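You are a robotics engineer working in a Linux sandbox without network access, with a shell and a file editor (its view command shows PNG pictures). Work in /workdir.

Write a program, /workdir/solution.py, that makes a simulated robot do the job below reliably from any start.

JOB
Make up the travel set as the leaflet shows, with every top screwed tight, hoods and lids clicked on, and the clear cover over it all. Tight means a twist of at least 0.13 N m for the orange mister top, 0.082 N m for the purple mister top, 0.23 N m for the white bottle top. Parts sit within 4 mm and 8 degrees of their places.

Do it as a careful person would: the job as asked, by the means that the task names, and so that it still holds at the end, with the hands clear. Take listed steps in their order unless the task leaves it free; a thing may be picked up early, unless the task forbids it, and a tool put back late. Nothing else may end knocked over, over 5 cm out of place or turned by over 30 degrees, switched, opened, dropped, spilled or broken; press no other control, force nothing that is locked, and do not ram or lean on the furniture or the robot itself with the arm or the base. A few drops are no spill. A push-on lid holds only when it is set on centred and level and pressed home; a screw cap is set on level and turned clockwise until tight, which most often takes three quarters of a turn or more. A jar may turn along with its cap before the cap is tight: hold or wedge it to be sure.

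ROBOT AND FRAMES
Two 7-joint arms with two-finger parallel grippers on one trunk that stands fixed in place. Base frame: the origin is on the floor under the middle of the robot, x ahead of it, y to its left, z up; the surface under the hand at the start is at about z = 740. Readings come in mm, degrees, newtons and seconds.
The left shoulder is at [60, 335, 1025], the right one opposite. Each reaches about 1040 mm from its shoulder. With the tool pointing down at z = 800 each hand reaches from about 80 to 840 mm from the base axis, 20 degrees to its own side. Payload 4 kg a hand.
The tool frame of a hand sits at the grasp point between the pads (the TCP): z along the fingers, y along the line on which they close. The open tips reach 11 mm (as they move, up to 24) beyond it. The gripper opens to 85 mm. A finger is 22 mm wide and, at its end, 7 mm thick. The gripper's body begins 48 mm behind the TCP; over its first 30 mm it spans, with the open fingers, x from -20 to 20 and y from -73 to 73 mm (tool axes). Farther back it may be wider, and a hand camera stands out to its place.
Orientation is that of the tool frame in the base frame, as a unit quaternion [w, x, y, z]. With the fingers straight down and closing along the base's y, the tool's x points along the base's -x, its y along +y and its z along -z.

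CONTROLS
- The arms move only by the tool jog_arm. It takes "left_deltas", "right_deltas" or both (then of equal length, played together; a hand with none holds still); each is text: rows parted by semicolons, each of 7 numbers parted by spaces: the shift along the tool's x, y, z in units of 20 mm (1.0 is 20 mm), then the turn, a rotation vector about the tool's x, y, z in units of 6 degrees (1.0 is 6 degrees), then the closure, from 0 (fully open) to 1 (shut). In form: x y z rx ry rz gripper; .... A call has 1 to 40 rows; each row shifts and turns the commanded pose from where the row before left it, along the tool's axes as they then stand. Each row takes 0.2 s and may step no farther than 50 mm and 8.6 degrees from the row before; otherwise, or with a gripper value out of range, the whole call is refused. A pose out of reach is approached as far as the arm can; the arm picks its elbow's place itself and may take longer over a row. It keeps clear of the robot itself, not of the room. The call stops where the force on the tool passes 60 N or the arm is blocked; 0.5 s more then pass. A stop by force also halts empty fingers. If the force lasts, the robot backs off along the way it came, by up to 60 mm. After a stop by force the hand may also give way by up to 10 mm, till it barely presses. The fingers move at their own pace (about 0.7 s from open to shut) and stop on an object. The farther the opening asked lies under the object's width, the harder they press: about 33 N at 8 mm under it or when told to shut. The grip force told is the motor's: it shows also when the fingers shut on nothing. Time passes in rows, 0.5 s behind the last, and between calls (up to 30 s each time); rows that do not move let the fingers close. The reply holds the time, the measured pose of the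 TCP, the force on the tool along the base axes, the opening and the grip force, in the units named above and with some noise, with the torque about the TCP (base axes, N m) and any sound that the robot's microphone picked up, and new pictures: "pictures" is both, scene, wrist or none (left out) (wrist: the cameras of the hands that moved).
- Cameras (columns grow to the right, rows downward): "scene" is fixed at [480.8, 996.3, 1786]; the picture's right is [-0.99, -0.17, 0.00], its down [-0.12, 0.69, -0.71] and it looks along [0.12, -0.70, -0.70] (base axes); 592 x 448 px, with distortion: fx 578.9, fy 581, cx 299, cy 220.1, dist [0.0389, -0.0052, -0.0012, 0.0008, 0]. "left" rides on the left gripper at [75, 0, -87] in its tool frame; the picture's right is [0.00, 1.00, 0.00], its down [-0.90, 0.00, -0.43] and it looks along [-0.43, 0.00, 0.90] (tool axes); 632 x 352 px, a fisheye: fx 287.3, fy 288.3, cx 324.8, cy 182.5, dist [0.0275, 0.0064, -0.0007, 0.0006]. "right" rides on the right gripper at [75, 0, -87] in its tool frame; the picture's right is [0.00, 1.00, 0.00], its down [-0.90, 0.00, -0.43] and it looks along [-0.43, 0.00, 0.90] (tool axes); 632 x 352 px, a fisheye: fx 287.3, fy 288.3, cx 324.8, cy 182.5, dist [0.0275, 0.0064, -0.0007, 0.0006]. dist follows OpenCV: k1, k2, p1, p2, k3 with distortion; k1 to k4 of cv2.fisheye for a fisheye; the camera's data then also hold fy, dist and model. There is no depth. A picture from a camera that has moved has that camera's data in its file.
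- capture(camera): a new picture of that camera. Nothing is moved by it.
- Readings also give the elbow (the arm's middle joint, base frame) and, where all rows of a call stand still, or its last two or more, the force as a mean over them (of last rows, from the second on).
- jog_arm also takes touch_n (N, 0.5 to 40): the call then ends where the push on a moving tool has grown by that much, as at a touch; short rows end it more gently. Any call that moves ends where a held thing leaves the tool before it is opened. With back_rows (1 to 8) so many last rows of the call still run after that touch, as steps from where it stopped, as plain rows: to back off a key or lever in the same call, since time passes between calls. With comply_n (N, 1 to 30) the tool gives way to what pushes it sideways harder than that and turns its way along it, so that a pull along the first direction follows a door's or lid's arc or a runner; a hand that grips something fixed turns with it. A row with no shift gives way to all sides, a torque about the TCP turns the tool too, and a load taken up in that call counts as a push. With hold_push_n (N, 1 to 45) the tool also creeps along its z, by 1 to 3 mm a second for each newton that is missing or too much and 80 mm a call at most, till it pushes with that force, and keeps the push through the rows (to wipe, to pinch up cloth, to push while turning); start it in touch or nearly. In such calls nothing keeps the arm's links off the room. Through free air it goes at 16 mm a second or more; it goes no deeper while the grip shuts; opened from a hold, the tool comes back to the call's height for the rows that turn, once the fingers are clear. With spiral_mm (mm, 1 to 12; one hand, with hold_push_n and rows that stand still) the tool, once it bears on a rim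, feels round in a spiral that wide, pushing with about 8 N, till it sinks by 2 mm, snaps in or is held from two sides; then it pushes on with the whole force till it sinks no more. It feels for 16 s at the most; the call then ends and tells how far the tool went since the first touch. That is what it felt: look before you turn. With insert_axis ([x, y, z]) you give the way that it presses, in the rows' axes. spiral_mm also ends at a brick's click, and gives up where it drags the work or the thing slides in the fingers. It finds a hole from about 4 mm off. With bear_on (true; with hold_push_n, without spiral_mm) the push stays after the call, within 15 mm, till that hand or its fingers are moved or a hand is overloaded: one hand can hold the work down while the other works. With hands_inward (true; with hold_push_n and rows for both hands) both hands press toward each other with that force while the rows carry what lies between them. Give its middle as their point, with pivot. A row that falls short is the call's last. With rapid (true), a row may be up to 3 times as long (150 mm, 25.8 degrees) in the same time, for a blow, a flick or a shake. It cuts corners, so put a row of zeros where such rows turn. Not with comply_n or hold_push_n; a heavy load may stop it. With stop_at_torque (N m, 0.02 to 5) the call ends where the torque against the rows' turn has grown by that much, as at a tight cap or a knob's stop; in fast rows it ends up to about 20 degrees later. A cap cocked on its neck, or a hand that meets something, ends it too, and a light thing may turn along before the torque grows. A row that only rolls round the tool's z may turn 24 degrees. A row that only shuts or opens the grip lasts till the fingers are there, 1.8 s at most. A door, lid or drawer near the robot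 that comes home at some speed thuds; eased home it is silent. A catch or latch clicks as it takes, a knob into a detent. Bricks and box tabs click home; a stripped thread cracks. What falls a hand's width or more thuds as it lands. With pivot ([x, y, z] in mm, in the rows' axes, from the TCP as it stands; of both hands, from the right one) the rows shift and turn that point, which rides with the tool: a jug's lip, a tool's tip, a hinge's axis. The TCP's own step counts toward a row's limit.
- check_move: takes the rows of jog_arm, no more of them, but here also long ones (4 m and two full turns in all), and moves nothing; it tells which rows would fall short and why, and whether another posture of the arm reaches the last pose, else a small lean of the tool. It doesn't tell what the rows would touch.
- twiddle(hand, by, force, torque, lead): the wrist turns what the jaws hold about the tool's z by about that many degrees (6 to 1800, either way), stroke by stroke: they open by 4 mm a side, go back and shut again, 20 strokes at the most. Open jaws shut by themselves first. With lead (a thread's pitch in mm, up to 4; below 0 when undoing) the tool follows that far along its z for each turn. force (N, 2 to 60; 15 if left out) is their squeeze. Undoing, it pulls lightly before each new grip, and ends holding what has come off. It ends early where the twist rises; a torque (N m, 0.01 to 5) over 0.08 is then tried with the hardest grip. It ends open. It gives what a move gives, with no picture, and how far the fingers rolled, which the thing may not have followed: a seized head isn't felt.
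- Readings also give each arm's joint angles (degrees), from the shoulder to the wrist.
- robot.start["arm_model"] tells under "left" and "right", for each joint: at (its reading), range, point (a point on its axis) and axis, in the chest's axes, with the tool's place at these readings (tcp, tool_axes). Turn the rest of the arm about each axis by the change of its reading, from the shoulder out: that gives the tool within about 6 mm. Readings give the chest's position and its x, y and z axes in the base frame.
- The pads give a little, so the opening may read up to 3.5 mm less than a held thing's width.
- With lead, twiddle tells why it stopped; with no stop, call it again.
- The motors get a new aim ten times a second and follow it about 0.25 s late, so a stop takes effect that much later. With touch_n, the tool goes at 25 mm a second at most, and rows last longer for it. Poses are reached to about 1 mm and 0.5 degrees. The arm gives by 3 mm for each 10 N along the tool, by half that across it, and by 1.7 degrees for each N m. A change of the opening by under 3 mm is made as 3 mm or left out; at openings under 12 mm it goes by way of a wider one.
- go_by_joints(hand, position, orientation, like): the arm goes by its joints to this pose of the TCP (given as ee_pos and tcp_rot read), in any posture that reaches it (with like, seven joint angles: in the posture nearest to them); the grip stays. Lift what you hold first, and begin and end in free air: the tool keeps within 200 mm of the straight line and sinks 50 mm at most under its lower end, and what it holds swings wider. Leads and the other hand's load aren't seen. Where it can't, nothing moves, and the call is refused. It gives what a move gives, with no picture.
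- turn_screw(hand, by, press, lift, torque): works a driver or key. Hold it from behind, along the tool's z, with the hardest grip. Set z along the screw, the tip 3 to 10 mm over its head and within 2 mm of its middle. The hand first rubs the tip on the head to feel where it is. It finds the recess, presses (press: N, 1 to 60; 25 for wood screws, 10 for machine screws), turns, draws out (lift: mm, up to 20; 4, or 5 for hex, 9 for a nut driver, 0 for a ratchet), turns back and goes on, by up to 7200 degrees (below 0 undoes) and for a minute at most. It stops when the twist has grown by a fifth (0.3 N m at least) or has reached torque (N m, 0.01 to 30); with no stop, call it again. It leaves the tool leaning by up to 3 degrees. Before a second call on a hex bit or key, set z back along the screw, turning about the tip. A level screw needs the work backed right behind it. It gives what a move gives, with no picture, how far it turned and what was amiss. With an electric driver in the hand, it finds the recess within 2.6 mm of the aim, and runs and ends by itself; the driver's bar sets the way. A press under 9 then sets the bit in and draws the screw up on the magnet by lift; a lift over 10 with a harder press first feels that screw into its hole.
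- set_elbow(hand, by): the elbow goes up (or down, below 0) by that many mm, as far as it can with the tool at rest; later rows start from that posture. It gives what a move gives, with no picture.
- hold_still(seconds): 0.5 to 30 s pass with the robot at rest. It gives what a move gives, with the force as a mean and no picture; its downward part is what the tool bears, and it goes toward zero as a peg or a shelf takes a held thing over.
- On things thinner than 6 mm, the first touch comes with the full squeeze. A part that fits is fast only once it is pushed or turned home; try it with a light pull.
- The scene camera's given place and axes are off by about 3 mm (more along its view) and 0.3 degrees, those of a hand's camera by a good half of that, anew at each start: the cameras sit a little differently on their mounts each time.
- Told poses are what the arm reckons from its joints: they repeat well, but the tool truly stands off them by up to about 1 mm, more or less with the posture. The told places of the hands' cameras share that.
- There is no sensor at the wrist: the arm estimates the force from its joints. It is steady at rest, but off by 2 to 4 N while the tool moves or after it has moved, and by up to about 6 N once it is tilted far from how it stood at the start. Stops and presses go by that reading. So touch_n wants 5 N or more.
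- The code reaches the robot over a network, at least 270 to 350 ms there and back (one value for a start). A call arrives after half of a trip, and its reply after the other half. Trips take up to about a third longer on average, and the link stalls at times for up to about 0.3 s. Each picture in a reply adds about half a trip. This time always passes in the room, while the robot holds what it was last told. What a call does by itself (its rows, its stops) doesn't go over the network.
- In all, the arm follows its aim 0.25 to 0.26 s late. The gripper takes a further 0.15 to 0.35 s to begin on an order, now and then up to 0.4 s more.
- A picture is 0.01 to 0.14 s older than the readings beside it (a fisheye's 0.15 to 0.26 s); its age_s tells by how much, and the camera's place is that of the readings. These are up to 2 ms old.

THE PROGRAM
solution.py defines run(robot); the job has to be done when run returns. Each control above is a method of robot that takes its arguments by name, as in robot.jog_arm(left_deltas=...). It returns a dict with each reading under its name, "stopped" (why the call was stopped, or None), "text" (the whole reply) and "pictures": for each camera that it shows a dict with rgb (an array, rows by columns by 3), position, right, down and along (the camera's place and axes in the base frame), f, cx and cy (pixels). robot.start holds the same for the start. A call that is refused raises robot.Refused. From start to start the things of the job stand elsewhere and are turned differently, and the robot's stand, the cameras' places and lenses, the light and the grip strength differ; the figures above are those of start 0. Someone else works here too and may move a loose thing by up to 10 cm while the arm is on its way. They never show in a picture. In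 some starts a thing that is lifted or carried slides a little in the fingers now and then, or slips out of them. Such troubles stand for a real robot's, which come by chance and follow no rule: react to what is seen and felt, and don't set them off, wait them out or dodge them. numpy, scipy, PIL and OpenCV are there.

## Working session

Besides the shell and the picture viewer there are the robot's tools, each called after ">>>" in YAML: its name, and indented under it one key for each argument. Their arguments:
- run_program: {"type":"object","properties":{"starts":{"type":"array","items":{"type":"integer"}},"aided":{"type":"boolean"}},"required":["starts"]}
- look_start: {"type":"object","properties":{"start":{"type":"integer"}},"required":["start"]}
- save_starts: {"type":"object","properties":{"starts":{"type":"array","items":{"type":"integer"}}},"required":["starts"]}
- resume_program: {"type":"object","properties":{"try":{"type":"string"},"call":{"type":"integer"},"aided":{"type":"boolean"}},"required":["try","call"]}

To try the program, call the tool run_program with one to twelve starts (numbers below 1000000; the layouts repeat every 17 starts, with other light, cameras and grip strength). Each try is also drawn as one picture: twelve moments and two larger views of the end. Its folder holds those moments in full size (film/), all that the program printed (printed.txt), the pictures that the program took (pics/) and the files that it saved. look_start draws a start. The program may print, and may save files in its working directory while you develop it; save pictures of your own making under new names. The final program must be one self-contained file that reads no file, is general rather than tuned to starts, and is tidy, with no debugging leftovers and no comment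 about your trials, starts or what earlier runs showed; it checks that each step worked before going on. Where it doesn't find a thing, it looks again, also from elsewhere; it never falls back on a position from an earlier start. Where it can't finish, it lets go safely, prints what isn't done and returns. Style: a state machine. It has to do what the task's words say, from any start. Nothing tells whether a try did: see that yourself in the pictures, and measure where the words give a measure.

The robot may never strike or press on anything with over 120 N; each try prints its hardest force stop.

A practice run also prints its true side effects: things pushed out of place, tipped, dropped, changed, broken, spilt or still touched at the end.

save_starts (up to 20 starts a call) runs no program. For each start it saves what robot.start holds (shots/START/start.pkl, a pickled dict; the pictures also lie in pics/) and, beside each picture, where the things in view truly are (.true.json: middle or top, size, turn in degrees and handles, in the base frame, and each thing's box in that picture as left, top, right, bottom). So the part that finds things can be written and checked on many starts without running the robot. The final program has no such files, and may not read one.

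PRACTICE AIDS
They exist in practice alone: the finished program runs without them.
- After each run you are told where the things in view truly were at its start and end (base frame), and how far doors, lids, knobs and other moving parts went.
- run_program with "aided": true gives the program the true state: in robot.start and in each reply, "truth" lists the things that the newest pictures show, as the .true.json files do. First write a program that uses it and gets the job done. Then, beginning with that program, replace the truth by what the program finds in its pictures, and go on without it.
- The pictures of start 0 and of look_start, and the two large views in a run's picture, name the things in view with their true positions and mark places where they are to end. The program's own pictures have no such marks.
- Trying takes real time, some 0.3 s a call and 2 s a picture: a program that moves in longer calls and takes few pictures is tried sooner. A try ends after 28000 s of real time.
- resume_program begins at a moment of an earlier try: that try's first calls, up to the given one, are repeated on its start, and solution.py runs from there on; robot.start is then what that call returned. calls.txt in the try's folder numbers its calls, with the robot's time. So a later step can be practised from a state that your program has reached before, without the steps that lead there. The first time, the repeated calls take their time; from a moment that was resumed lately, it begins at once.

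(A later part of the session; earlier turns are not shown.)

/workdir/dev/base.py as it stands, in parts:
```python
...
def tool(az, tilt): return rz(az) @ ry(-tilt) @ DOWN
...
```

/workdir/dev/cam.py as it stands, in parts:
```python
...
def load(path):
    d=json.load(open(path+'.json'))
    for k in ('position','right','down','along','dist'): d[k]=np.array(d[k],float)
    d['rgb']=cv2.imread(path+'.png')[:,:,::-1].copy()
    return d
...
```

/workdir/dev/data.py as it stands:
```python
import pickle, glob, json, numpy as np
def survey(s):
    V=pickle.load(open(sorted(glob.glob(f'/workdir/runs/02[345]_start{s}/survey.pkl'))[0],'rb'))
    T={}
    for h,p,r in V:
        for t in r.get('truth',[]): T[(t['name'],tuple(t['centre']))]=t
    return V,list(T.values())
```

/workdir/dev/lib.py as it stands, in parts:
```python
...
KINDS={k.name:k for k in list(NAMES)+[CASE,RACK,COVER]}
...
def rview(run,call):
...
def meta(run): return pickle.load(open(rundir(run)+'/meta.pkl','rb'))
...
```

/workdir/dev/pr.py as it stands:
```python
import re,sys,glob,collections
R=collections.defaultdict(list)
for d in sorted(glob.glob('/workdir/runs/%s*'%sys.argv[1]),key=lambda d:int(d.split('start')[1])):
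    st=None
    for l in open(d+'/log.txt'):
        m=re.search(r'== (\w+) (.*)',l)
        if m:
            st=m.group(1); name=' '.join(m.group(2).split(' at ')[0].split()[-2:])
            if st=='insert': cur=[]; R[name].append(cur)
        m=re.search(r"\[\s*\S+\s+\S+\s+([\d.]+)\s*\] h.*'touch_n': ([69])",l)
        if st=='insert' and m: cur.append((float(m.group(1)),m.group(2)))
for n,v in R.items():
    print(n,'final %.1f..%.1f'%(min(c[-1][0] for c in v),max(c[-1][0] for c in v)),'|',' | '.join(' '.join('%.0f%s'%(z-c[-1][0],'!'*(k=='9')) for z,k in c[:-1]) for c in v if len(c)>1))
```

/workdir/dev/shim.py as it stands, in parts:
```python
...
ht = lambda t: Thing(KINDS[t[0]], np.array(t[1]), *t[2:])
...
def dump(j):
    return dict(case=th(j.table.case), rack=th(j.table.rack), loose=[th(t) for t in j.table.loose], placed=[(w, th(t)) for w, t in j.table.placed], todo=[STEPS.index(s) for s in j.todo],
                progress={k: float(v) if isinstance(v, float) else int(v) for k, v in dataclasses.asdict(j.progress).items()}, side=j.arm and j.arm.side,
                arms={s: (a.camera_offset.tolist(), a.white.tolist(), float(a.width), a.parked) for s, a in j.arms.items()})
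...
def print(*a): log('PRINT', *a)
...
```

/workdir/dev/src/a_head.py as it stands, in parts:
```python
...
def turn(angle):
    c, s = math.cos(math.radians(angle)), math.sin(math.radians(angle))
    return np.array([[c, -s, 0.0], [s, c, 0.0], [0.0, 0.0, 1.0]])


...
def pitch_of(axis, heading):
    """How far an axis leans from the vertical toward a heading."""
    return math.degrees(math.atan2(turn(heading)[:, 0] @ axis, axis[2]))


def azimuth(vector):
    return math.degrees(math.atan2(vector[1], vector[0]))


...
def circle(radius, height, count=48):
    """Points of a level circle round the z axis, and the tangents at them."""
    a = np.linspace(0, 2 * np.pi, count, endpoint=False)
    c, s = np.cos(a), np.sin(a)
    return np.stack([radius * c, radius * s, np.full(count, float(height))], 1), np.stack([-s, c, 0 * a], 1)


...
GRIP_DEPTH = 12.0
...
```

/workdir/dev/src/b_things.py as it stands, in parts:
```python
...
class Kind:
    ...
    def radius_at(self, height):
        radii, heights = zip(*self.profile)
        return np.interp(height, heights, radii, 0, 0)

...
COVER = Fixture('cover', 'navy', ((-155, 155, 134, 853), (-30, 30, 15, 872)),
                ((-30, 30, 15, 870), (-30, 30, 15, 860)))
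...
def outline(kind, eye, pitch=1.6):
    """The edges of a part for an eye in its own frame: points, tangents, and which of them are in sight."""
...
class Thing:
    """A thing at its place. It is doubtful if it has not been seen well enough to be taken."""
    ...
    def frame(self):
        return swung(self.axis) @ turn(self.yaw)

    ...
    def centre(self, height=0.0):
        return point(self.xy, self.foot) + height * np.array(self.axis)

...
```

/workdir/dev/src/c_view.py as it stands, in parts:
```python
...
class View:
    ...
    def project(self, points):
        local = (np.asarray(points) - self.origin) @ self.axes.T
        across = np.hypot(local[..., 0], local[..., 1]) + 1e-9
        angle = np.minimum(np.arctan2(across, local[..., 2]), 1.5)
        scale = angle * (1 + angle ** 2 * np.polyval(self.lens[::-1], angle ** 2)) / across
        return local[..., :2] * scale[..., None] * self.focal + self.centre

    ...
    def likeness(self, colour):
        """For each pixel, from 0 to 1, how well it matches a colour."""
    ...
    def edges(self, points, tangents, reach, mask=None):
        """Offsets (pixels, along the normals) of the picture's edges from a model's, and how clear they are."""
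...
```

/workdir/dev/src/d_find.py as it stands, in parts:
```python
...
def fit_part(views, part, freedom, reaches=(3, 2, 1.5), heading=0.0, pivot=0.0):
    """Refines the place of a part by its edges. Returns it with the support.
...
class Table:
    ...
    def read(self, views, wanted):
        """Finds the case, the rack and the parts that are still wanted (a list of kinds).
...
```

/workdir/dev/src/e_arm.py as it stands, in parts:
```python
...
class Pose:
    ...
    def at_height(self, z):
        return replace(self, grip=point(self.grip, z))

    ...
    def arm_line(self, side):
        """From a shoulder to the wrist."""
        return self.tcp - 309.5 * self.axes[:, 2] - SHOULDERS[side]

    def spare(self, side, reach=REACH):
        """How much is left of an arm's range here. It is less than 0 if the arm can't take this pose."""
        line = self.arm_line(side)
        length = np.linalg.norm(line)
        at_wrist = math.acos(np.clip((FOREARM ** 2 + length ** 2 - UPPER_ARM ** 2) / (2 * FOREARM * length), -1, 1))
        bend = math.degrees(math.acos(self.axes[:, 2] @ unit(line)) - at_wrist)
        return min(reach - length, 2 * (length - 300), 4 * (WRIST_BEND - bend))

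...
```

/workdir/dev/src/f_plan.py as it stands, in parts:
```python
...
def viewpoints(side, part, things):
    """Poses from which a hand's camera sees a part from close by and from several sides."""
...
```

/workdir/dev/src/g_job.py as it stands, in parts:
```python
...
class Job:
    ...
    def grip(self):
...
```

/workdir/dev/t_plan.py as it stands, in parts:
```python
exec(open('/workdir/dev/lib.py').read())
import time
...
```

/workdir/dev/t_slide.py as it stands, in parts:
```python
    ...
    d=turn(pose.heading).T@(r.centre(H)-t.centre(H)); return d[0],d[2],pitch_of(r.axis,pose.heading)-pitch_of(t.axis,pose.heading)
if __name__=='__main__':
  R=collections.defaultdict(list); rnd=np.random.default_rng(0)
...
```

View /workdir/v/a.png

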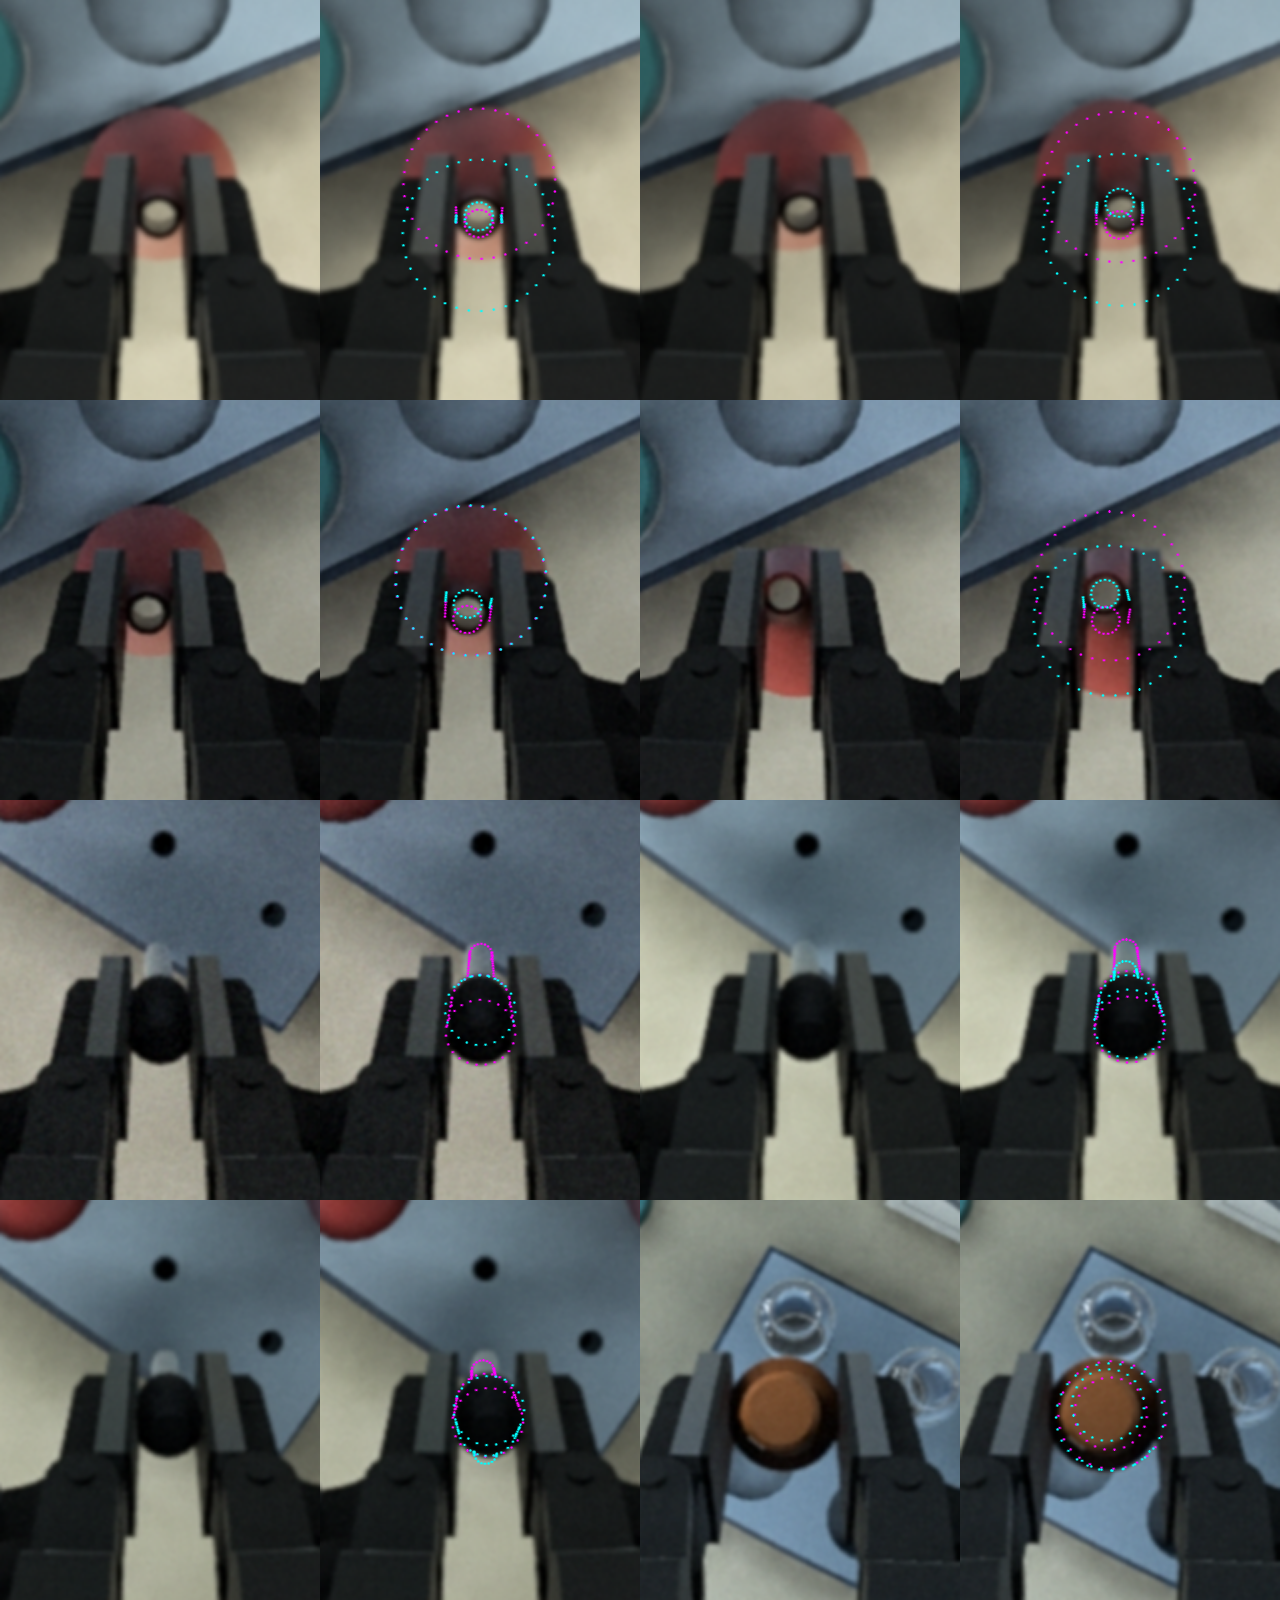

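```bash
cd /workdir; grep -n -A34 "== choose orange mister top" runs/039_start18/log.txt | head -60 | cut -c1-250; echo; grep -n "search\|inspected\|TROUBLE" runs/039_start18/log.txt | head -12 | cut -c1-220
```

```text
219: 111 == choose orange mister top at well 1
220- 111     plan right orange mi(718.6,-249.0,818.0 y-93.0 ax0.0,0.0) take [ 718.6 -249.   835.5] h7.4 l37.0 r0.0 leave [756.  162.9 845.5] h35.6 l37.0 r0.0 Hold(lean=37, height=17.5, short=0.0) 
221- 111 == approach orange mister top at well 1
222- 112   . jog r 275s [731.3 -75.5 950.5] h20.8 l36.9 r0.0 F [0.8, -0.7, -2.4] o 59.6 0.0 J   
223- 113   . go_ r 277s [ 718.2 -249.7  950.2] h7.6 l37.3 r-0.0 F [0.7, -0.3, -0.2] o 59.6 0.0 J [-27  43 -57  94  72  37 -54]  
224- 114   . jog r 279s [ 718.2 -249.   950.4] h7.6 l37.3 r-0.0 F [0.6, -0.2, -0.1] o 36.4 0.0 J   
225- 114     truth travel case [713, 46] y-96 t0 [740, 770]; orange mister [719, -250] y-94 t0 [750, 856]; purple mister [722, -195] y-94 t0 [750, 856]
226- 115   . jog r 281s [ 718.  -247.9  877. ] h7.5 l36.7 r0.0 F [0.0, -0.9, -0.5] o 36.4 0.1 J   
227- 115     truth travel case [713, 46] y-96 t0 [740, 770]; orange mister [719, -250] y-94 t0 [750, 856]; purple mister [722, -195] y-94 t0 [750, 856]
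228- 115     fit orange mi(718.6,-247.0,818.0 y-93.0 ax0.0,0.0) -> orange mi(719.4,-249.1,818.0 y-93.0 ax0.0,0.0) top [ 719.36 -249.09  856.  ] s0.53
229- 115 == grip orange mister top at well 1
230- 116   . jog r 282s [ 719.4 -248.5  875.4] h7.5 l36.7 r0.0 F [0.1, -0.3, -0.4] o 36.8 0.0 J   
231- 117   . jog r 285s [ 718.8 -248.1  835.8] h7.1 l36.8 r0.0 F [0.8, -0.6, 0.7] o 36.8 0.1 J  {'touch_n': 8} 
232- 118   . jog r 287s [ 719.1 -248.7  836.5] h7.2 l36.9 r-0.0 F [0.5, -1.7, 1.8] o 24.0 34.1 J   
233- 118 == aim orange mister top at well 1
234- 119   . jog r 288s [ 719.4 -248.5  865.8] h7.1 l36.8 r0.0 F [0.4, -1.0, -1.0] o 24.0 34.2 J   
235- 120   . jog r 290s [ 719.9 -249.   940.5] h7.1 l36.8 r0.0 F [0.6, -1.2, -1.6] o 14.4 0.0 J   ['stopped in row 5 (right hand): the held thing left the tool; the commanded pose is now the measured one']
236- 120 !! TROUBLE aim the right arm stopped: stopped in row 5 (right hand): the held thing left the tool; the commanded pose is now the measured one
237- 120 PRINT aim: the right arm stopped: stopped in row 5 (right hand): the held thing left the tool; the commanded pose is now the measured one
238- 120 == recover orange mister top at well 1
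239- 121   . jog r 291s [ 719.9 -248.8  940.6] h7.1 l36.8 r0.0 F [0.5, -1.0, -1.6] o 14.4 0.0 J   
240- 122   . jog r 292s [ 719.8 -248.6  950.3] h7.1 l36.8 r0.0 F [1.0, -0.4, -1.9] o 14.4 0.0 J   
241- 123   . go_ r 296s [ 399.7 -450.4 1040.1] h-20.0 l10.0 r-0.1 F [0.7, 0.5, -0.3] o 14.4 0.1 J [-93  19 -93 105  24  68 -26]  
242- 123 == survey orange mister top at well 1
243- 124   . go_ r 300s [ 559.5 -275.4  950.3] h11.9 l25.0 r0.1 F [0.6, -0.6, -0.9] o 14.4 0.1 J [-44  34 -71 109  54  43 -40]  
244- 125   . jog r 302s [ 559.2 -275.5  918.4] h11.9 l25.0 r0.1 F [0.8, 0.4, 0.2] o 85.2 0.2 J   
245- 125     truth travel case [713, 46] y-96 t0 [740, 770]; orange mister [720, -251] y-87 t0 [750, 856]; purple mister [722, -195] y-94 t0 [750, 856]
246- 126   . jog r 305s [558.8 -45.1 917.6] h11.9 l25.0 r0.1 F [0.6, -0.4, -1.4] o 85.2 0.2 J   
247- 126     truth travel case [713, 46] y-96 t0 [740, 770]; orange mister [720, -251] y-87 t0 [750, 856]; purple mister [722, -195] y-94 t0 [750, 856]
248- 127   . jog r 308s [728.4 -46.1 917.3] h11.9 l25.0 r0.1 F [0.6, -0.7, -1.8] o 85.2 0.1 J   
249- 127     truth travel case [713, 46] y-96 t0 [740, 770]; orange mister [720, -251] y-87 t0 [750, 856]; purple mister [722, -195] y-94 t0 [750, 856]
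250- 128   . jog r 311s [ 729.  -275.3  918.4] h12.0 l25.0 r0.2 F [1.1, -0.4, -1.2] o 85.2 0.1 J   
251- 128     truth travel case [713, 46] y-96 t0 [740, 770]; orange mister [720, -251] y-87 t0 [750, 856]; purple mister [722, -195] y-94 t0 [750, 856]
252- 129   . jog r 312s [ 729.1 -275.3  949.9] h12.0 l25.0 r0.0 F [0.9, 0.3, -0.8] o 85.2 0.0 J   
253- 130   . go_ r 316s [ 399.6 -450.3 1040.5] h-19.9 l10.0 r-0.1 F [0.2, 0.3, 0.1] o 85.2 0.0 J [-93  19 -93 104  24  68 -26]  
--
266: 135 == choose orange mister top at well 1
267- 135 == inspect orange mister top at well 1
268- 136   . jog l 338s [729.3 424.  950.5] h12.0 l25.1 r0.1 F [1.5, 0.7, -1.3] o 84.8 0.0 J   
269- 137   . go_ l 341s [ 399.7  449.6 1039.4] h19.9 l10.0 r-0.0 F [0.7, 0.8, -3.1] o 84.8 0.0 J [-92  22 -95 105  27  70 -30]  
270- 138   . go_ r 348s [ 648.6 -259.7  950. ] h7.1 l50.1 r-0.2 F [0.5, -1.0, 0.0] o 85.2 0.1 J [ -30   33  -50  120  127   28 -116]  
271- 139   . jog r 349s [ 648.  -258.8  916. ] h7.6 l49.5 r0.0 F [0.5, -0.1, -0.7] o 85.2 0.1 J   
272- 139     truth travel case [713, 46] y-96 t0 [740, 770]; orange mister [720, -251] y-87 t0 [750, 856]; purple mister [722, -195] y-94 t0 [750, 856]
273- 140   . jog r 352s [ 662.8 -166.2  916.2] h7.7 l30.0 r0.2 F [1.2, 0.5, -0.8] o 85.2 0.1 J   
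274- 140     truth travel case [713, 46] y-96 t0 [740, 770]; orange mister [720, -251] y-87 t0 [750, 856]; purple mister [722, -195] y-94 t0 [750, 856]
275- 141   . jog r 354s [ 708.3 -250.9  916.1] h7.6 l19.8 r0.4 F [1.4, -0.1, -0.6] o 85.2 0.2 J   
276- 141     truth travel case [713, 46] y-96 t0 [740, 770]; orange mister [720, -251] y-87 t0 [750, 856]; purple mister [722, -195] y-94 t0 [750, 856]
277- 142   . jog r 357s [ 686.3 -344.5  915.9] h7.5 l29.8 r0.1 F [0.7, -0.8, -1.0] o 85.2 0.2 J   
278- 142     truth travel case [713, 46] y-96 t0 [740, 770]; orange mister [720, -251] y-87 t0 [750, 856]; purple mister [722, -195] y-94 t0 [750, 856]
279- 142     search orange mister top orange mi(719.9,-251.3,819.3 y0.0 ax-1.0,1.1) 0.272
280- 142     fit orange mi(719.9,-251.3,819.3 y0.0 ax-1.0,1.1) -> orange mi(719.9,-251.3,819.3 y0.0 ax-0.9,1.1) top [ 719.29 -250.59  857.29] s0.51
281- 142     inspected choose orange mi(719.9,-251.3,819.3 y0.0 ax-0.9,1.1)
282: 142 == choose orange mister top at well 1
283- 142     plan right orange mi(719.9,-251.3,819.3 y0.0 ax-0.9,1.1) take [ 719.6 -251.   836.8] h7.2 l37.8 r0.0 leave [755.9 163.1 845.5] h35.6 l37.0 r0.0 Hold(lean=37, height=17.5, short=0.0) 
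284- 142 == approach orange mister top at well 1
285- 143   . jog r 362s [ 686.3 -344.2  949.9] h7.5 l29.8 r0.1 F [0.7, -0.5, -1.3] o 85.2 0.1 J   
286- 144   . go_ r 364s [ 719.8 -250.6  950. ] h7.3 l37.8 r-0.1 F [1.7, -0.3, -0.6] o 85.2 0.1 J [-26  43 -56  94  73  36 -56]  
287- 145   . jog r 366s [ 719.8 -250.8  950.2] h7.3 l37.8 r-0.1 F [1.6, -0.4, -0.8] o 36.8 0.1 J   
288- 145     truth travel case [713, 46] y-96 t0 [740, 770]; orange mister [720, -251] y-87 t0 [750, 856]; purple mister [722, -195] y-94 t0 [750, 856]
289- 146   . jog r 368s [ 719.  -250.7  879.4] h7.3 l37.8 r-0.1 F [0.6, 0.2, -1.4] o 36.8 0.1 J   

236: 120 !! TROUBLE aim the right arm stopped: stopped in row 5 (right hand): the held thing left the tool; the commanded pose is now the measured one
279: 142     search orange mister top orange mi(719.9,-251.3,819.3 y0.0 ax-1.0,1.1) 0.272
281: 142     inspected choose orange mi(719.9,-251.3,819.3 y0.0 ax-0.9,1.1)
1186: 750 !! TROUBLE insert the dropper does not go in
1293: 848 !! TROUBLE insert the dropper does not go in
1391: 937 !! TROUBLE insert the dropper does not go in
1500:1035 !! TROUBLE insert the dropper does not go in
1623:1148 !! TROUBLE insert the dropper does not go in
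1744:1260 !! TROUBLE insert the dropper does not go in
1870:1375 !! TROUBLE insert the dropper does not go in
1998:1494 !! TROUBLE insert the dropper does not go in
```

```bash
cd /workdir; grep -h "^ *4[2-5][0-9] " runs/039_start22/log.txt | grep -v "truth $" | cut -c1-260 | awk 'NR<14 || NR>50' | head -50; echo; grep -h twists runs/039_start20/log.txt
```

```text
 420   . jog l 1158s [747.9 -17.7 795.2] h-15.4 l70.1 r0.0 F [-1.2, 1.4, -0.3] o 44.9 0.0 J   
 421   . jog l 1160s [750.3 -16.5 950. ] h-15.4 l69.9 r-0.0 F [-1.7, 1.2, -0.5] o 44.9 0.1 J   
 422   . go_ l 1167s [ 400.   450.4 1040.3] h19.9 l9.9 r0.1 F [-0.1, 1.1, -0.7] o 44.9 0.0 J [-92  19 -92 104  24  68 -26]  
 422 == check white bottle top at well 4
 423   . jog r 1171s [753.5 -18.6 900.2] h24.6 l36.9 r0.1 F [-0.2, -0.6, 1.7] o 49.7 0.1 J   
 423     truth travel case [727, 43] y-95 t0 [740, 770]; orange mister [770, 158] y-147 t0 [756, 862]; purple mister [763, 100] y-163 t0 [756, 862]
 423     case case(726.7,41.5,740.0 y-95.4 ax0.0,0.0) s0.92
 423     fit white bot(751.9,-21.1,821.0 y-95.4 ax0.0,0.0) -> white bot(752.8,-19.9,821.0 y-95.4 ax-0.0,-0.0) top [752.77 -19.88 843.05] s0.85
 423 PRINT done: white bottle top at well 4
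 423 == choose white bottle top at well 5
 423     plan left white bot(520.0,-248.0,740.0 y0.0 ax0.0,0.0) take [ 520. -248.  759.] h-51.7 l37.0 r0.0 leave [746.2 -80.9 844. ] h-31.2 l37.0 r0.0 Hold(lean=37, height=19, short=0.0) 
 423 == approach white bottle top at well 5
 424   . jog r 1174s [753.2 -18.8 950.7] h24.6 l36.8 r0.1 F [0.1, 0.6, 1.3] o 49.7 0.0 J   
 443 == choose white bottle top at well 5
 443 == inspect white bottle top at well 5
 444   . jog l 1240s [729.  424.1 950. ] h12.1 l24.9 r-0.2 F [0.8, 1.5, -0.7] o 85.2 0.0 J   
 445   . go_ l 1244s [ 399.7  449.7 1040.4] h20.0 l10.0 r0.1 F [0.5, 1.8, 0.4] o 85.2 0.0 J [-92  22 -95 105  27  70 -30]  
 446   . REFUSED go_by_joints it found no way there; nothing moved
 447   . jog r 1246s [ 400.  -450.  1039.7] h-19.8 l10.1 r0.1 F [0.0, -0.2, 1.3] o 85.2 0.0 J   
 448   . REFUSED go_by_joints it found no way there; nothing moved
 449   . jog r 1247s [ 400.  -450.  1039.8] h-20.3 l10.1 r-0.0 F [-0.1, -0.1, 1.7] o 85.2 0.1 J   
 450   . REFUSED go_by_joints it found no way there; nothing moved
 451   . jog r 1248s [ 400.1 -449.9 1039.8] h-20.2 l10.1 r0.1 F [-0.3, -0.2, 1.6] o 85.2 0.1 J   
 452   . REFUSED go_by_joints it found no way there; nothing moved
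 453   . jog r 1250s [ 400.1 -449.9 1039.8] h-20.3 l10.1 r-0.0 F [-0.1, -0.2, 1.7] o 85.2 0.0 J   
 453 !! TROUBLE inspect the right arm finds no way
 453 PRINT inspect: the right arm finds no way
 453 == recover white bottle top at well 5
 454   . jog r 1251s [ 400.1 -449.9 1039.8] h-20.2 l10.1 r0.1 F [-0.1, -0.4, 1.6] o 85.2 0.1 J   
 455   . go_ r 1252s [ 400.1 -449.9 1039.8] h-20.3 l10.1 r-0.0 F [-0.1, -0.3, 1.5] o 85.2 0.0 J [-93  19 -92 104  24  68 -26]  
 455 == survey white bottle top at well 5
 456   . go_ r 1255s [ 509.5 -384.5  950. ] h-11.8 l24.9 r-0.2 F [0.1, 0.3, 0.9] o 85.2 0.1 J [-58  25 -71 117  53  40 -55]  
 457   . jog r 1256s [ 509.6 -384.3  919. ] h-12.4 l25.1 r0.4 F [0.0, -0.1, 1.5] o 85.2 0.0 J   
 457     truth travel case [727, 43] y-95 t0 [740, 770]; orange mister [770, 158] y-147 t0 [756, 862]; purple mister [763, 100] y-163 t0 [756, 862]
 458   . jog r 1259s [ 509.5 -154.9  918.8] h-12.4 l25.1 r0.4 F [0.3, -0.4, 1.0] o 85.2 0.1 J   
 458     truth travel case [727, 43] y-95 t0 [740, 770]; orange mister [770, 158] y-147 t0 [756, 862]; purple mister [763, 100] y-163 t0 [756, 862]
 459   . jog r 1262s [ 680.1 -155.1  919.3] h-12.2 l25.1 r0.5 F [-0.3, 0.8, 2.0] o 85.2 0.1 J   
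 459     truth travel case [727, 43] y-95 t0 [740, 770]; orange mister [770, 158] y-147 t0 [756, 862]; purple mister [763, 100] y-163 t0 [756, 862]

 252     twists orange mister top stroke 38 [-0.05  0.04 -0.17 -0.18 -0.19 -0.19 -0.18 -0.18 -0.24 -0.19 -0.2   0.01  0.41  0.17]
 360     twists purple mister top stroke 25 [-0.04 -0.04 -0.1  -0.04 -0.04 -0.04 -0.04 -0.1  -0.04 -0.08 -0.04 -0.04 -0.04 -0.1  -0.   -0.    0.    0.34  0.31]
 485     twists white bottle top stroke 28 [-0.13 -0.1  -0.04  0.   -0.06  0.   -0.09  0.   -0.   -0.02 -0.09 -0.04 -0.06 -0.04 -0.1   0.01  0.58  0.61]
 558     twists white bottle top stroke 30 [-0.   -0.   -0.   -0.   -0.   -0.   -0.   -0.   -0.    0.05  0.05 -0.   -0.   -0.04  0.39  0.58]
 648     twists white bottle top stroke 32 [ 0.04 -0.04  0.04  0.05 -0.01 -0.01 -0.14 -0.14 -0.14 -0.15 -0.15 -0.19 -0.15  0.57  0.1   0.35  0.25  0.21  0.25  0.3   0.24  0.24  0.29  0.21  0.29]
 692     twists white bottle top stroke 32 [0.36 0.38]
```

```bash
cd /workdir; cat dev/slides.py; python dev/slides.py 039 2>&1 | cut -c1-220 | head -30
cat > dev/t_held.py <<'EOF'
exec(open('/workdir/dev/lib.py').read())
def held_views(run):
    seen=set()
    for call,name,xy,foot,yaw,axis,freedom,a,k,res,s in meta(run)['fits']:
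        if freedom[0]==1.5 and freedom[4]==1 and call not in seen:
            seen.add(call); yield call,Thing(KINDS[name],np.array(xy),foot,yaw,axis)
def hyps(view,part):
    heading=azimuth(view.tool[:,1])+90; ahead,across,_=turn(heading).T
    pivot=(view.tcp+GRIP_DEPTH*view.tool[:,2]-part.centre())@part.axis
    out=[fit_part([view],part,(1.5,.3,.5,.3,1,1),heading=heading,pivot=pivot)]
    for shift,pitch in itertools.product((-4,0,4),range(-18,19,6)):
        axis=Rotation.from_rotvec(pitch*across,degrees=True).apply(part.axis); foot=part.centre(pivot)+shift*ahead-pivot*axis
        out.append(fit_part([view],replace(part,xy=foot[:2],foot=foot[2],axis=tuple(axis)),(1.5,.3,.5,.3,2,1),heading=heading,pivot=pivot))
    return [(h,s,(h.centre(pivot)-part.centre(pivot))@ahead,pitch_of(h.axis,heading)-pitch_of(part.axis,heading)) for h,s in out]
if __name__=='__main__':
    D=[]
    for run in sys.argv[2:]:
        for call,t in held_views(run):
            v=rview(run,call); tup=lambda t:(t.kind.name,t.xy,t.foot,t.yaw,t.axis)
            D.append((run,call,tup(t),[(tup(h),s,x,p) for h,s,x,p in hyps(v,t)]))
    pickle.dump(D,open(sys.argv[1],'wb'))
EOF
R=$(ls runs | grep -E "^03[689]" | sed 's#$#/#'); A=$(echo $R | tr ' ' '\n' | awk 'NR%2'); B=$(echo $R | tr ' ' '\n' | awk 'NR%2==0')
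time (python dev/t_held.py /tmp/h1.pkl $A & python dev/t_held.py /tmp/h2.pkl $B; wait)
```

```text
import re,sys,glob
for d in sorted(glob.glob('/workdir/runs/%s*'%sys.argv[1]),key=lambda d:int(d.split('start')[1])):
    L=open(d+'/log.txt').read().split('\n'); st=None; out=[]
    for i,l in enumerate(L):
        m=re.search(r'== (\w+) (.*)',l)
        if m: st,step=m.groups()
        if st=='aim' and ' truth ' in l:
            for t in l.split('truth ')[1].split('; '):
                m=re.match(r'(.*) \[(\d+), (-?\d+)\] y(-?\d+) t(\d+) \[(\d+), (\d+)\]',t)
                if m and int(m.group(5))>=2 and int(m.group(6))>765 and (step.split()[0] in m.group(1) or 'lid' in step or 'cover' in step or 'spat' in step or 'funnel' in step):
                    f=next((x for x in L[i:i+3] if ' fit ' in x),'')
                    out.append('%s %s t%s %s'%(l.split()[0],step[:18],m.group(5),f[f.rfind('ax'):].split('top')[0]+f[-5:]))
    print(d.split('_')[-1],'|'.join(out))
start1 732 funnel at well 8 t4 ax0.1,-0.2) s0.25
start3 121 orange mister top  t4 ax0.9,0.4) s0.61
start4 
start15 729 funnel at well 8 t18 ax0.2,-0.2) s0.46
start17 
start18 753 dropper at well 9 t10 ax0.5,0.4) s0.70|851 dropper at well 9 t10 ax0.3,0.5) s0.66|940 dropper at well 9 t10 ax-0.2,0.0) s0.61|1038 dropper at well 9 t8 ax0.2,-0.2) s0.22|1151 dropper at well 9 t20 ax2.8,1.3) 
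start19 155 orange mister top  t5 ax-0.2,0.3) s0.39|162 orange mister top  t4 ax-0.2,0.2) s0.65|168 orange mister top  t4 ax0.2,0.5) s0.67|173 orange mister top  t4 ax0.2,0.4) s0.65|178 orange mister top  t4 ax0.3,0.1) s
start20 
start21 
start22 
start23 
start24 278 purple hood at wel t2 ax-0.1,0.2) s0.53|693 dropper at well 9 t3 ax0.3,-0.4) s0.50|791 dropper at well 9 t25 ax2.5,1.1) s0.41|865 dropper at well 9 t8 ax0.0,0.1) s0.73|1053 spatula at well 10 t17 ax0.0,-0.0) 
real	0m36.636s
user	1m7.457s
sys	0m0.883s
```

```bash
cd /workdir; cat > dev/t_held2.py <<'EOF'
exec(open('/workdir/dev/lib.py').read())
D=pickle.load(open(sys.argv[1],'rb')); out=[]
mk=lambda t:Thing(KINDS[t[0]],*t[1:])
for run,call,t,H in D:
    v=rview(run,call); t=mk(t); kind=t.kind; F=[]
    L=v.likeness(kind.colour)
    for h,s,x,p in H:
        h=mk(h); P,Tn,sh=outline(kind,(v.origin-h.centre())@h.frame)
        px,n,off,w,seen=v.edges(h.centre()+P@h.frame.T,Tn@h.frame.T,1.5)
        good=w*(np.abs(off)<1.0)*sh; vis=seen*sh
        # distinct edge length in pixels
        img=np.zeros(v.free.shape,np.float32); imv=img.copy()
        for (u,vv),g,q in zip(np.round(px+off[:,None]*n).astype(int),good,vis):
            if q:
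                o=np.zeros(1); img[max(vv-2,0):vv+3,max(u-2,0):u+3]=np.maximum(img[max(vv-2,0):vv+3,max(u-2,0):u+3],g)
        if kind is COVER: M=np.zeros_like(img)
        else:
            M=np.zeros(v.free.shape,np.uint8); lo,hi=kind.tinted[0],kind.tinted[-1]
            hs=np.linspace(lo if lo>10 else 0,kind.height,9); rims=[circle(max(kind.radius_at(z+.01 if z<1 else z-.01),1),z,24)[0] for z in hs]
            for a,b in zip(rims,rims[1:]): cv2.fillConvexPoly(M,cv2.convexHull(np.round(v.project(h.centre()+np.vstack([a,b])@h.frame.T)).astype(np.int32)),1)
        M=M*v.free
        F.append((s,x,p,good.sum(),vis.sum(),img.sum()/5,(M*L).sum(),M.sum()))
    out.append((run,call,kind.name,np.array(F)))
pickle.dump(out,open(sys.argv[1]+'.f','wb'))
EOF
time (python dev/t_held2.py /tmp/h1.pkl & python dev/t_held2.py /tmp/h2.pkl; wait)
cat > dev/t_held3.py <<'EOF'
import pickle,numpy as np,collections,re
D=pickle.load(open('/tmp/h1.pkl.f','rb'))+pickle.load(open('/tmp/h2.pkl.f','rb'))
first={}
for run,call,name,F in D:
    L=open('/workdir/runs/'+run+'log.txt').read(); 
    # views taken after a failed insertion or a compensation are kept apart
    pre=L[:L.index('\n%4d '%call)]; seg=pre[pre.rfind('PRINT done'):] if 'PRINT done' in pre else pre
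    first[run,call]='TROUBLE insert' not in seg and '== aim' in seg and seg.count('== insert')==0
def group(n): return 'squeeze' if n.split()[0] in('green','yellow','pink') else n.split()[-1] if n[:5] not in('miste','white') else n[:5]
S={'share':lambda F:F[:,0],'count':lambda F:F[:,3]/F[0,4].clip(10),'len':lambda F:F[:,5]/max(F[:,5].max(),1),
   'col':lambda F:(F[:,6]-0.3*F[:,7])/max(F[:,6].max(),1),
   'len+col':lambda F:F[:,5]/max(F[:,5].max(),1)+(F[:,6]-0.3*F[:,7])/max(F[:,7].mean(),1),
   'len*share':lambda F:np.sqrt(F[:,0]*F[:,5]/max(F[:,5].max(),1))}
if __name__=='__main__':
  for sn,f in S.items():
    G=collections.defaultdict(list)
    for run,call,name,F in D:
        if not first[run,call] or (run[-7:]=='start3/' and 'orange mister top' in name): continue
        sc=f(F); far=(np.abs(F[:,1]-F[0,1])>2)|(np.abs(F[:,2]-F[0,2])>4)
        G[group(name)].append(sc[far].max()-sc[~far].max() if far.any() else -1)
    print(sn.ljust(9),' | '.join('%s %+.2f/%+.2f'%(g,np.median(v),np.max(v)) for g,v in G.items()).replace('0.','.'))
  print({g:len(v) for g,v in G.items()})
  for run,call,name,F in D:
    if not first[run,call] and group(name) in('funnel','dropper','spatula','top') or (run[-7:]=='start3/' and 'orange mister top' in name):
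        print(run,call,name[:8],' '.join('%s(%.0f,%.0f %+.2f)'%(sn,*F[np.argmax(f(F)),1:3],f(F).max()-f(F)[0]) for sn,f in S.items() if sn in('len','len+col','len*share')))
EOF
python dev/t_held3.py
```

```text
share     miste -.03/+.06 | squeeze -.20/+.10 | top -.22/+.14 | hood +.03/+.08 | white +.04/+.08 | pot -.20/+.32 | lid +.04/+.09 | funnel -.08/+.17 | dropper +.02/+.16 | spatula +.03/+.23 | cover -.04/+.01
count     miste +.03/+.36 | squeeze -.19/+.40 | top -.01/+.31 | hood +.32/+.43 | white +.26/+.60 | pot -.12/+.21 | lid +.02/+.25 | funnel -.13/+.21 | dropper -.09/+.13 | spatula -.05/+.08 | cover -.02/+.05
len       miste +.07/+.57 | squeeze -.19/+.63 | top -.25/+.22 | hood +.19/+.34 | white +.03/+.43 | pot -.22/+.33 | lid +.01/+.20 | funnel -.06/+.21 | dropper -.11/+.20 | spatula -.13/+.18 | cover -.03/+.06
col       miste +.13/+.36 | squeeze +.01/+.03 | top +.00/+.08 | hood +.00/+.01 | white +.00/+.01 | pot +.00/+.09 | lid -.00/+.01 | funnel +.37/+.52 | dropper -.00/+.01 | spatula +.93/+1.35 | cover +.00/+.00
len+col   miste +.07/+.57 | squeeze -.19/+.64 | top -.28/+.14 | hood +.17/+.32 | white +.02/+.43 | pot -.24/+.37 | lid +.01/+.20 | funnel -.06/+.20 | dropper -.15/+.21 | spatula -.13/+.22 | cover -.03/+.06
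len*share miste +.02/+.15 | squeeze -.19/+.25 | top -.25/+.15 | hood +.04/+.12 | white +.02/+.11 | pot -.22/+.34 | lid +.01/+.08 | funnel -.13/+.15 | dropper -.08/+.10 | spatula -.10/+.15 | cover -.04/+.01
{'miste': 56, 'squeeze': 84, 'top': 52, 'hood': 50, 'white': 74, 'pot': 48, 'lid': 46, 'funnel': 25, 'dropper': 22, 'spatula': 20, 'cover': 19}
036_start1/ 243 purple m len(-1,-5 +0.42) len+col(-1,-5 +0.41) len*share(-1,-5 +0.31)
036_start1/ 248 purple m len(-1,-5 +0.32) len+col(-1,-5 +0.31) len*share(-1,-5 +0.25)
036_start1/ 254 purple m len(-1,-6 +0.37) len+col(-1,-6 +0.36) len*share(-1,-6 +0.28)
036_start3/ 139 orange m len(-1,8 +0.61) len+col(-1,8 +0.60) len*share(-1,5 +0.39)
036_start3/ 145 orange m len(-1,8 +0.57) len+col(-1,8 +0.56) len*share(-1,8 +0.31)
036_start3/ 150 orange m len(1,-3 +0.30) len+col(1,-3 +0.30) len*share(1,-3 +0.15)
036_start3/ 155 orange m len(1,-2 +0.29) len+col(1,-2 +0.29) len*share(1,-2 +0.15)
036_start3/ 160 orange m len(-1,9 +0.71) len+col(-1,9 +0.71) len*share(-1,9 +0.43)
039_start1/ 732 funnel len(3,-1 +0.53) len+col(3,-1 +0.49) len*share(3,-1 +0.35)
039_start19/ 155 orange m len(4,-16 +0.19) len+col(4,-16 +0.19) len*share(4,-16 +0.13)
039_start19/ 162 orange m len(-0,-1 +0.01) len+col(-0,-1 +0.02) len*share(-0,-0 +0.00)
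039_start19/ 168 orange m len(3,-10 +0.01) len+col(3,-10 +0.04) len*share(-0,-0 +0.00)
039_start19/ 173 orange m len(4,17 +0.06) len+col(3,-10 +0.07) len*share(-0,0 +0.00)
039_start19/ 178 orange m len(-0,-0 +0.00) len+col(-0,-0 +0.00) len*share(-0,-0 +0.01)
039_start19/ 185 orange m len(0,-0 +0.02) len+col(0,-0 +0.02) len*share(0,-0 +0.01)
039_start19/ 191 orange m len(0,1 +0.01) len+col(0,1 +0.01) len*share(0,1 +0.05)
039_start3/ 121 orange m len(-1,-4 +0.22) len+col(-1,-4 +0.23) len*share(-1,-4 +0.21)
039_start15/ 729 funnel len(4,7 +0.14) len+col(4,17 +0.19) len*share(4,17 +0.18)
039_start15/ 848 funnel len(-0,1 +0.00) len+col(-0,1 +0.00) len*share(-0,1 +0.01)
039_start18/ 753 dropper len(-4,-16 +0.50) len+col(-4,-16 +0.54) len*share(0,-8 +0.14)
039_start18/ 851 dropper len(-3,18 +0.49) len+col(-3,18 +0.56) len*share(0,-7 +0.17)
039_start18/ 940 dropper len(-3,18 +0.54) len+col(-3,18 +0.61) len*share(0,-7 +0.19)
039_start18/ 1038 dropper len(-3,-8 +0.75) len+col(-3,-8 +0.91) len*share(-3,-8 +0.57)
039_start18/ 1151 dropper len(-0,5 +0.53) len+col(-0,5 +0.55) len*share(-0,5 +0.20)
039_start18/ 1263 dropper len(-0,7 +0.54) len+col(-0,7 +0.57) len*share(-0,7 +0.12)
039_start18/ 1378 dropper len(-0,12 +0.61) len+col(-0,12 +0.65) len*share(-0,12 +0.08)
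039_start24/ 693 dropper len(1,0 +0.00) len+col(1,0 +0.00) len*share(3,-0 +0.07)
039_start24/ 791 dropper len(-1,6 +0.32) len+col(-1,6 +0.37) len*share(-1,6 +0.09)
039_start24/ 865 dropper len(0,-12 +0.64) len+col(0,-12 +0.64) len*share(0,-7 +0.32)
039_start24/ 1053 spatula len(0,-19 +0.32) len+col(0,-19 +0.21) len*share(0,-19 +0.12)
039_start24/ 1142 spatula len(-0,-19 +0.27) len+col(-0,-19 +0.16) len*share(-0,-19 +0.08)
039_start24/ 1222 spatula len(-1,-19 +0.29) len+col(-1,-19 +0.18) len*share(-1,-19 +0.09)
039_start24/ 1312 spatula len(0,-19 +0.37) len+col(0,-19 +0.26) len*share(3,-16 +0.14)
039_start24/ 1408 spatula len(-0,-19 +0.36) len+col(-0,-19 +0.25) len*share(-0,-19 +0.12)
039_start24/ 1490 spatula len(-1,-19 +0.25) len+col(-1,-19 +0.14) len*share(-1,-19 +0.07)
039_start24/ 1581 spatula len(0,-16 +0.13) len+col(0,-16 +0.04) len*share(1,0 +0.00)
real	0m24.836s
user	0m45.515s
sys	0m1.372s
```

```bash
cd /workdir; grep -h "^ *4[2-4][0-9] " runs/039_start22/log.txt | grep "fit\|world\|truth.*white\|search" | cut -c1-900 | head; cat > /tmp/v.py <<'EOF'
exec(open('/workdir/dev/lib.py').read())
st=meta('039_start22')['states'][443]; ht=lambda t: Thing(KINDS[t[0]], np.array(t[1]), *t[2:])
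W=[ht(st['case']),ht(st['rack'])]+[ht(t) for t in st['loose']]+[ht(t) for w,t in st['placed']]
p=[t for t in W if t.doubtful][0]; print(p)
for q in viewpoints('right',p,W):
    for z in (q.grip[2],950):
        r=q.at_height(z); print(r, r.spare('right'), np.linalg.norm(r.arm_line('right')))
EOF
python /tmp/v.py; python dev/pr.py 039 | cut -c1-400 | head -30; grep -n "spatula" runs/039_start24/log.txt | grep "fit\|SLID\|TROUBLE\|truth" | sed -n 1,200p | awk -F: '$1>1380' | head -14 | cut -c1-220
```

```text
 423     fit white bot(751.9,-21.1,821.0 y-95.4 ax0.0,0.0) -> white bot(752.8,-19.9,821.0 y-95.4 ax-0.0,-0.0) top [752.77 -19.88 843.05] s0.85
 428     fit white bot(511.1,-252.9,740.0 y0.0 ax0.0,0.0) -> white bot(510.8,-252.8,740.0 y0.0 ax-0.0,0.0) top [ 510.8  -252.84  762.  ] s0.07
 443     world ['case(726.6,42.4,740.0 y-95.5 ax0.0,0.0)', 'rack(729.0,-308.0,740.0 y-75.0 ax0.0,0.0)', 'spatula(740.1,-339.8,746.0 y-75.0 ax0.0,0.0)', 'dropper(751.0,-390.1,746.0 y-75.0 ax0.0,0.0)', 'cover(666.0,424.0,740.0 y0.0 ax0.0,0.0)', 'funnel(568.0,276.0,740.0 y0.0 ax0.0,0.0)', 'pot lid(786.0,252.0,740.0 y0.0 ax0.0,0.0)', 'pot lid(662.0,294.0,740.0 y0.0 ax0.0,0.0)', 'cream pot(602.0,144.0,740.0 y0.0 ax0.0,0.0)', 'cream pot(536.0,198.0,740.0 y0.0 ax0.0,0.0)', 'white bot(558.0,-310.0,740.0 y0.0 ax0.0,0.0 ?)', 'mister bo(768.9,158.9,748.0 y-95.9 ax0.0,0.0)', 'mister bo(763.2,99.2,748.0 y-95.7 ax0.0,0.0)', 'green bot(757.4,39.5,748.0 y-95.3 ax0.0,0.0)', 'yellow bo(751.7,-20.2,748.0 y-95.3 ax0.0,0.0)', 'pink bott(746.0,-80.0,748.0 y-95.3 ax0.0,0.0)', 'orange mi(768.9,158.9,824.5 y-95.3 ax0.0,0.0)', 'purple mi(763.2,99.2,824.5 y-95.4 ax0.0,0.0)', 'orange ho(768.9,158.9,842.0 y-95.5 ax0
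Thing(kind=Kind(name='white bottle top', colour='white', tinted=(2, 20), profile=((13.5, 0), (13.5, 22)), rings=((13.15, 21.3),), rims=((13.4, 0), (11, 0), (11, 17)), hollow=((11, 0), (11, 17)), foot=740.0), xy=array([ 558., -310.]), foot=740.0, yaw=0.0, axis=(0.0, 0.0, 1.0), doubtful=True)
Pose(grip=array([ 485.72, -313.63,  850.  ]), heading=2.873881596416573, lean=50, roll=0.0) -234.52796070472988 182.73601964763506
Pose(grip=array([ 485.72, -313.63,  950.  ]), heading=2.873881596416573, lean=50, roll=0.0) -154.0237845826066 222.9881077086967
Pose(grip=array([ 508.09, -222.39,  850.  ]), heading=2.873881596416573, lean=30, roll=0.0) 45.94019019174698 322.9700950958735
Pose(grip=array([ 508.09, -222.39,  950.  ]), heading=2.873881596416573, lean=30, roll=0.0) 134.83362957768054 367.41681478884027
Pose(grip=array([ 546.4 , -310.58,  850.  ]), heading=2.873881596416573, lean=20, roll=0.0) 195.80015540672525 397.9000777033626
Pose(grip=array([ 546.4 , -310.58,  950.  ]), heading=2.873881596416573, lean=20, roll=0.0) 271.83331867021565 440.16668132978435
Pose(grip=array([ 517.12, -402.17,  850.  ]), heading=2.873881596416573, lean=30, roll=0.0) 45.94019019174709 322.97009509587355
Pose(grip=array([ 517.12, -402.17,  950.  ]), heading=2.873881596416573, lean=30, roll=0.0) 134.83362957768065 367.4168147888403
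mister bottle final 807.5..809.1 | 18 18! 18 18! 18 18! | 18 | 18 | 18 17! 17
green bottle final 802.4..803.7 | 18
yellow bottle final 801.6..803.8 | 17 17! 17 | 18 | 17
pink bottle final 802.3..804.1 | 17 | 18 18! 18 18! 18 18! 18 18! 18 18! | 18
1386: 950     truth travel case [740, 54] y-98 t0 [740, 770]; cream spatula [744, -289] y-75 t0 [746, 824]
1388: 951     truth travel case [740, 54] y-98 t0 [740, 770]; cream spatula [744, -289] y-75 t0 [746, 824]
1389: 951     fit spatula(745.3,-286.8,746.0 y-75.0 ax0.0,0.0) -> spatula(743.4,-288.8,746.0 y-75.3 ax0.0,-0.0) top [ 743.43 -288.84  823.99] s0.57
1398: 957     truth travel case [740, 54] y-98 t0 [740, 770]; cream spatula [656, -60] y-98 t1 [775, 854]
1399: 957     fit spatula(654.9,-59.9,775.8 y81.7 ax0.1,0.2) -> spatula(656.3,-60.5,775.8 y81.7 ax-0.4,0.4) top [655.79 -59.9  853.8 ] s0.59
1400: 957     fit spatula(630.3,-56.3,779.1 y81.7 t18 az-8) -> spatula(630.5,-56.4,779.4 y81.8 t19 az-8) top [655.71 -59.74 853.18] s0.78
1401: 957 !! SLID spatula(654.9,-59.9,775.8 y81.7 ax0.1,0.2) -> spatula(630.5,-56.4,779.4 y81.8 t19 az-8)
1497:1050 !! TROUBLE insert the spatula does not go in
1504:1053     truth travel case [740, 54] y-98 t0 [740, 770]; cream spatula [667, -61] y-98 t17 [777, 854]
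1505:1053     fit spatula(655.6,-59.8,775.8 y82.0 ax-0.0,-0.0) -> spatula(655.8,-59.8,775.8 y82.1 ax0.0,-0.0) top [655.81 -59.79 853.82] s0.78
1506:1053     fit spatula(655.6,-59.8,775.8 y82.0 ax-0.0,-0.0) -> spatula(655.6,-59.8,775.8 y82.1 ax0.1,-0.0) top [655.81 -59.79 853.82] s0.78
1595:1139 !! TROUBLE insert the spatula does not go in
1602:1142     truth travel case [740, 54] y-98 t0 [740, 770]; cream spatula [666, -63] y-98 t17 [777, 854]
1603:1142     fit spatula(655.0,-61.1,775.9 y81.8 ax-0.1,0.0) -> spatula(655.2,-61.1,775.9 y81.9 ax-0.1,0.0) top [655.09 -61.04 853.94] s0.79Traceback (most recent call last):
  File "/workdir/dev/pr.py", line 13, in <module>
    print(n,'final %.1f..%.1f'%(min(c[-1][0] for c in v),max(c[-1][0] for c in v)),'|',' | '.join(' '.join('%.0f%s'%(z-c[-1][0],'!'*(k=='9')) for z,k in c[:-1]) for c in v if len(c)>1))
                                ~~~^^^^^^^^^^^^^^^^^^^^^
  File "/workdir/dev/pr.py", line 13, in <genexpr>
    print(n,'final %.1f..%.1f'%(min(c[-1][0] for c in v),max(c[-1][0] for c in v)),'|',' | '.join(' '.join('%.0f%s'%(z-c[-1][0],'!'*(k=='9')) for z,k in c[:-1]) for c in v if len(c)>1))
                                    ~^^^^
IndexError: list index out of range
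```

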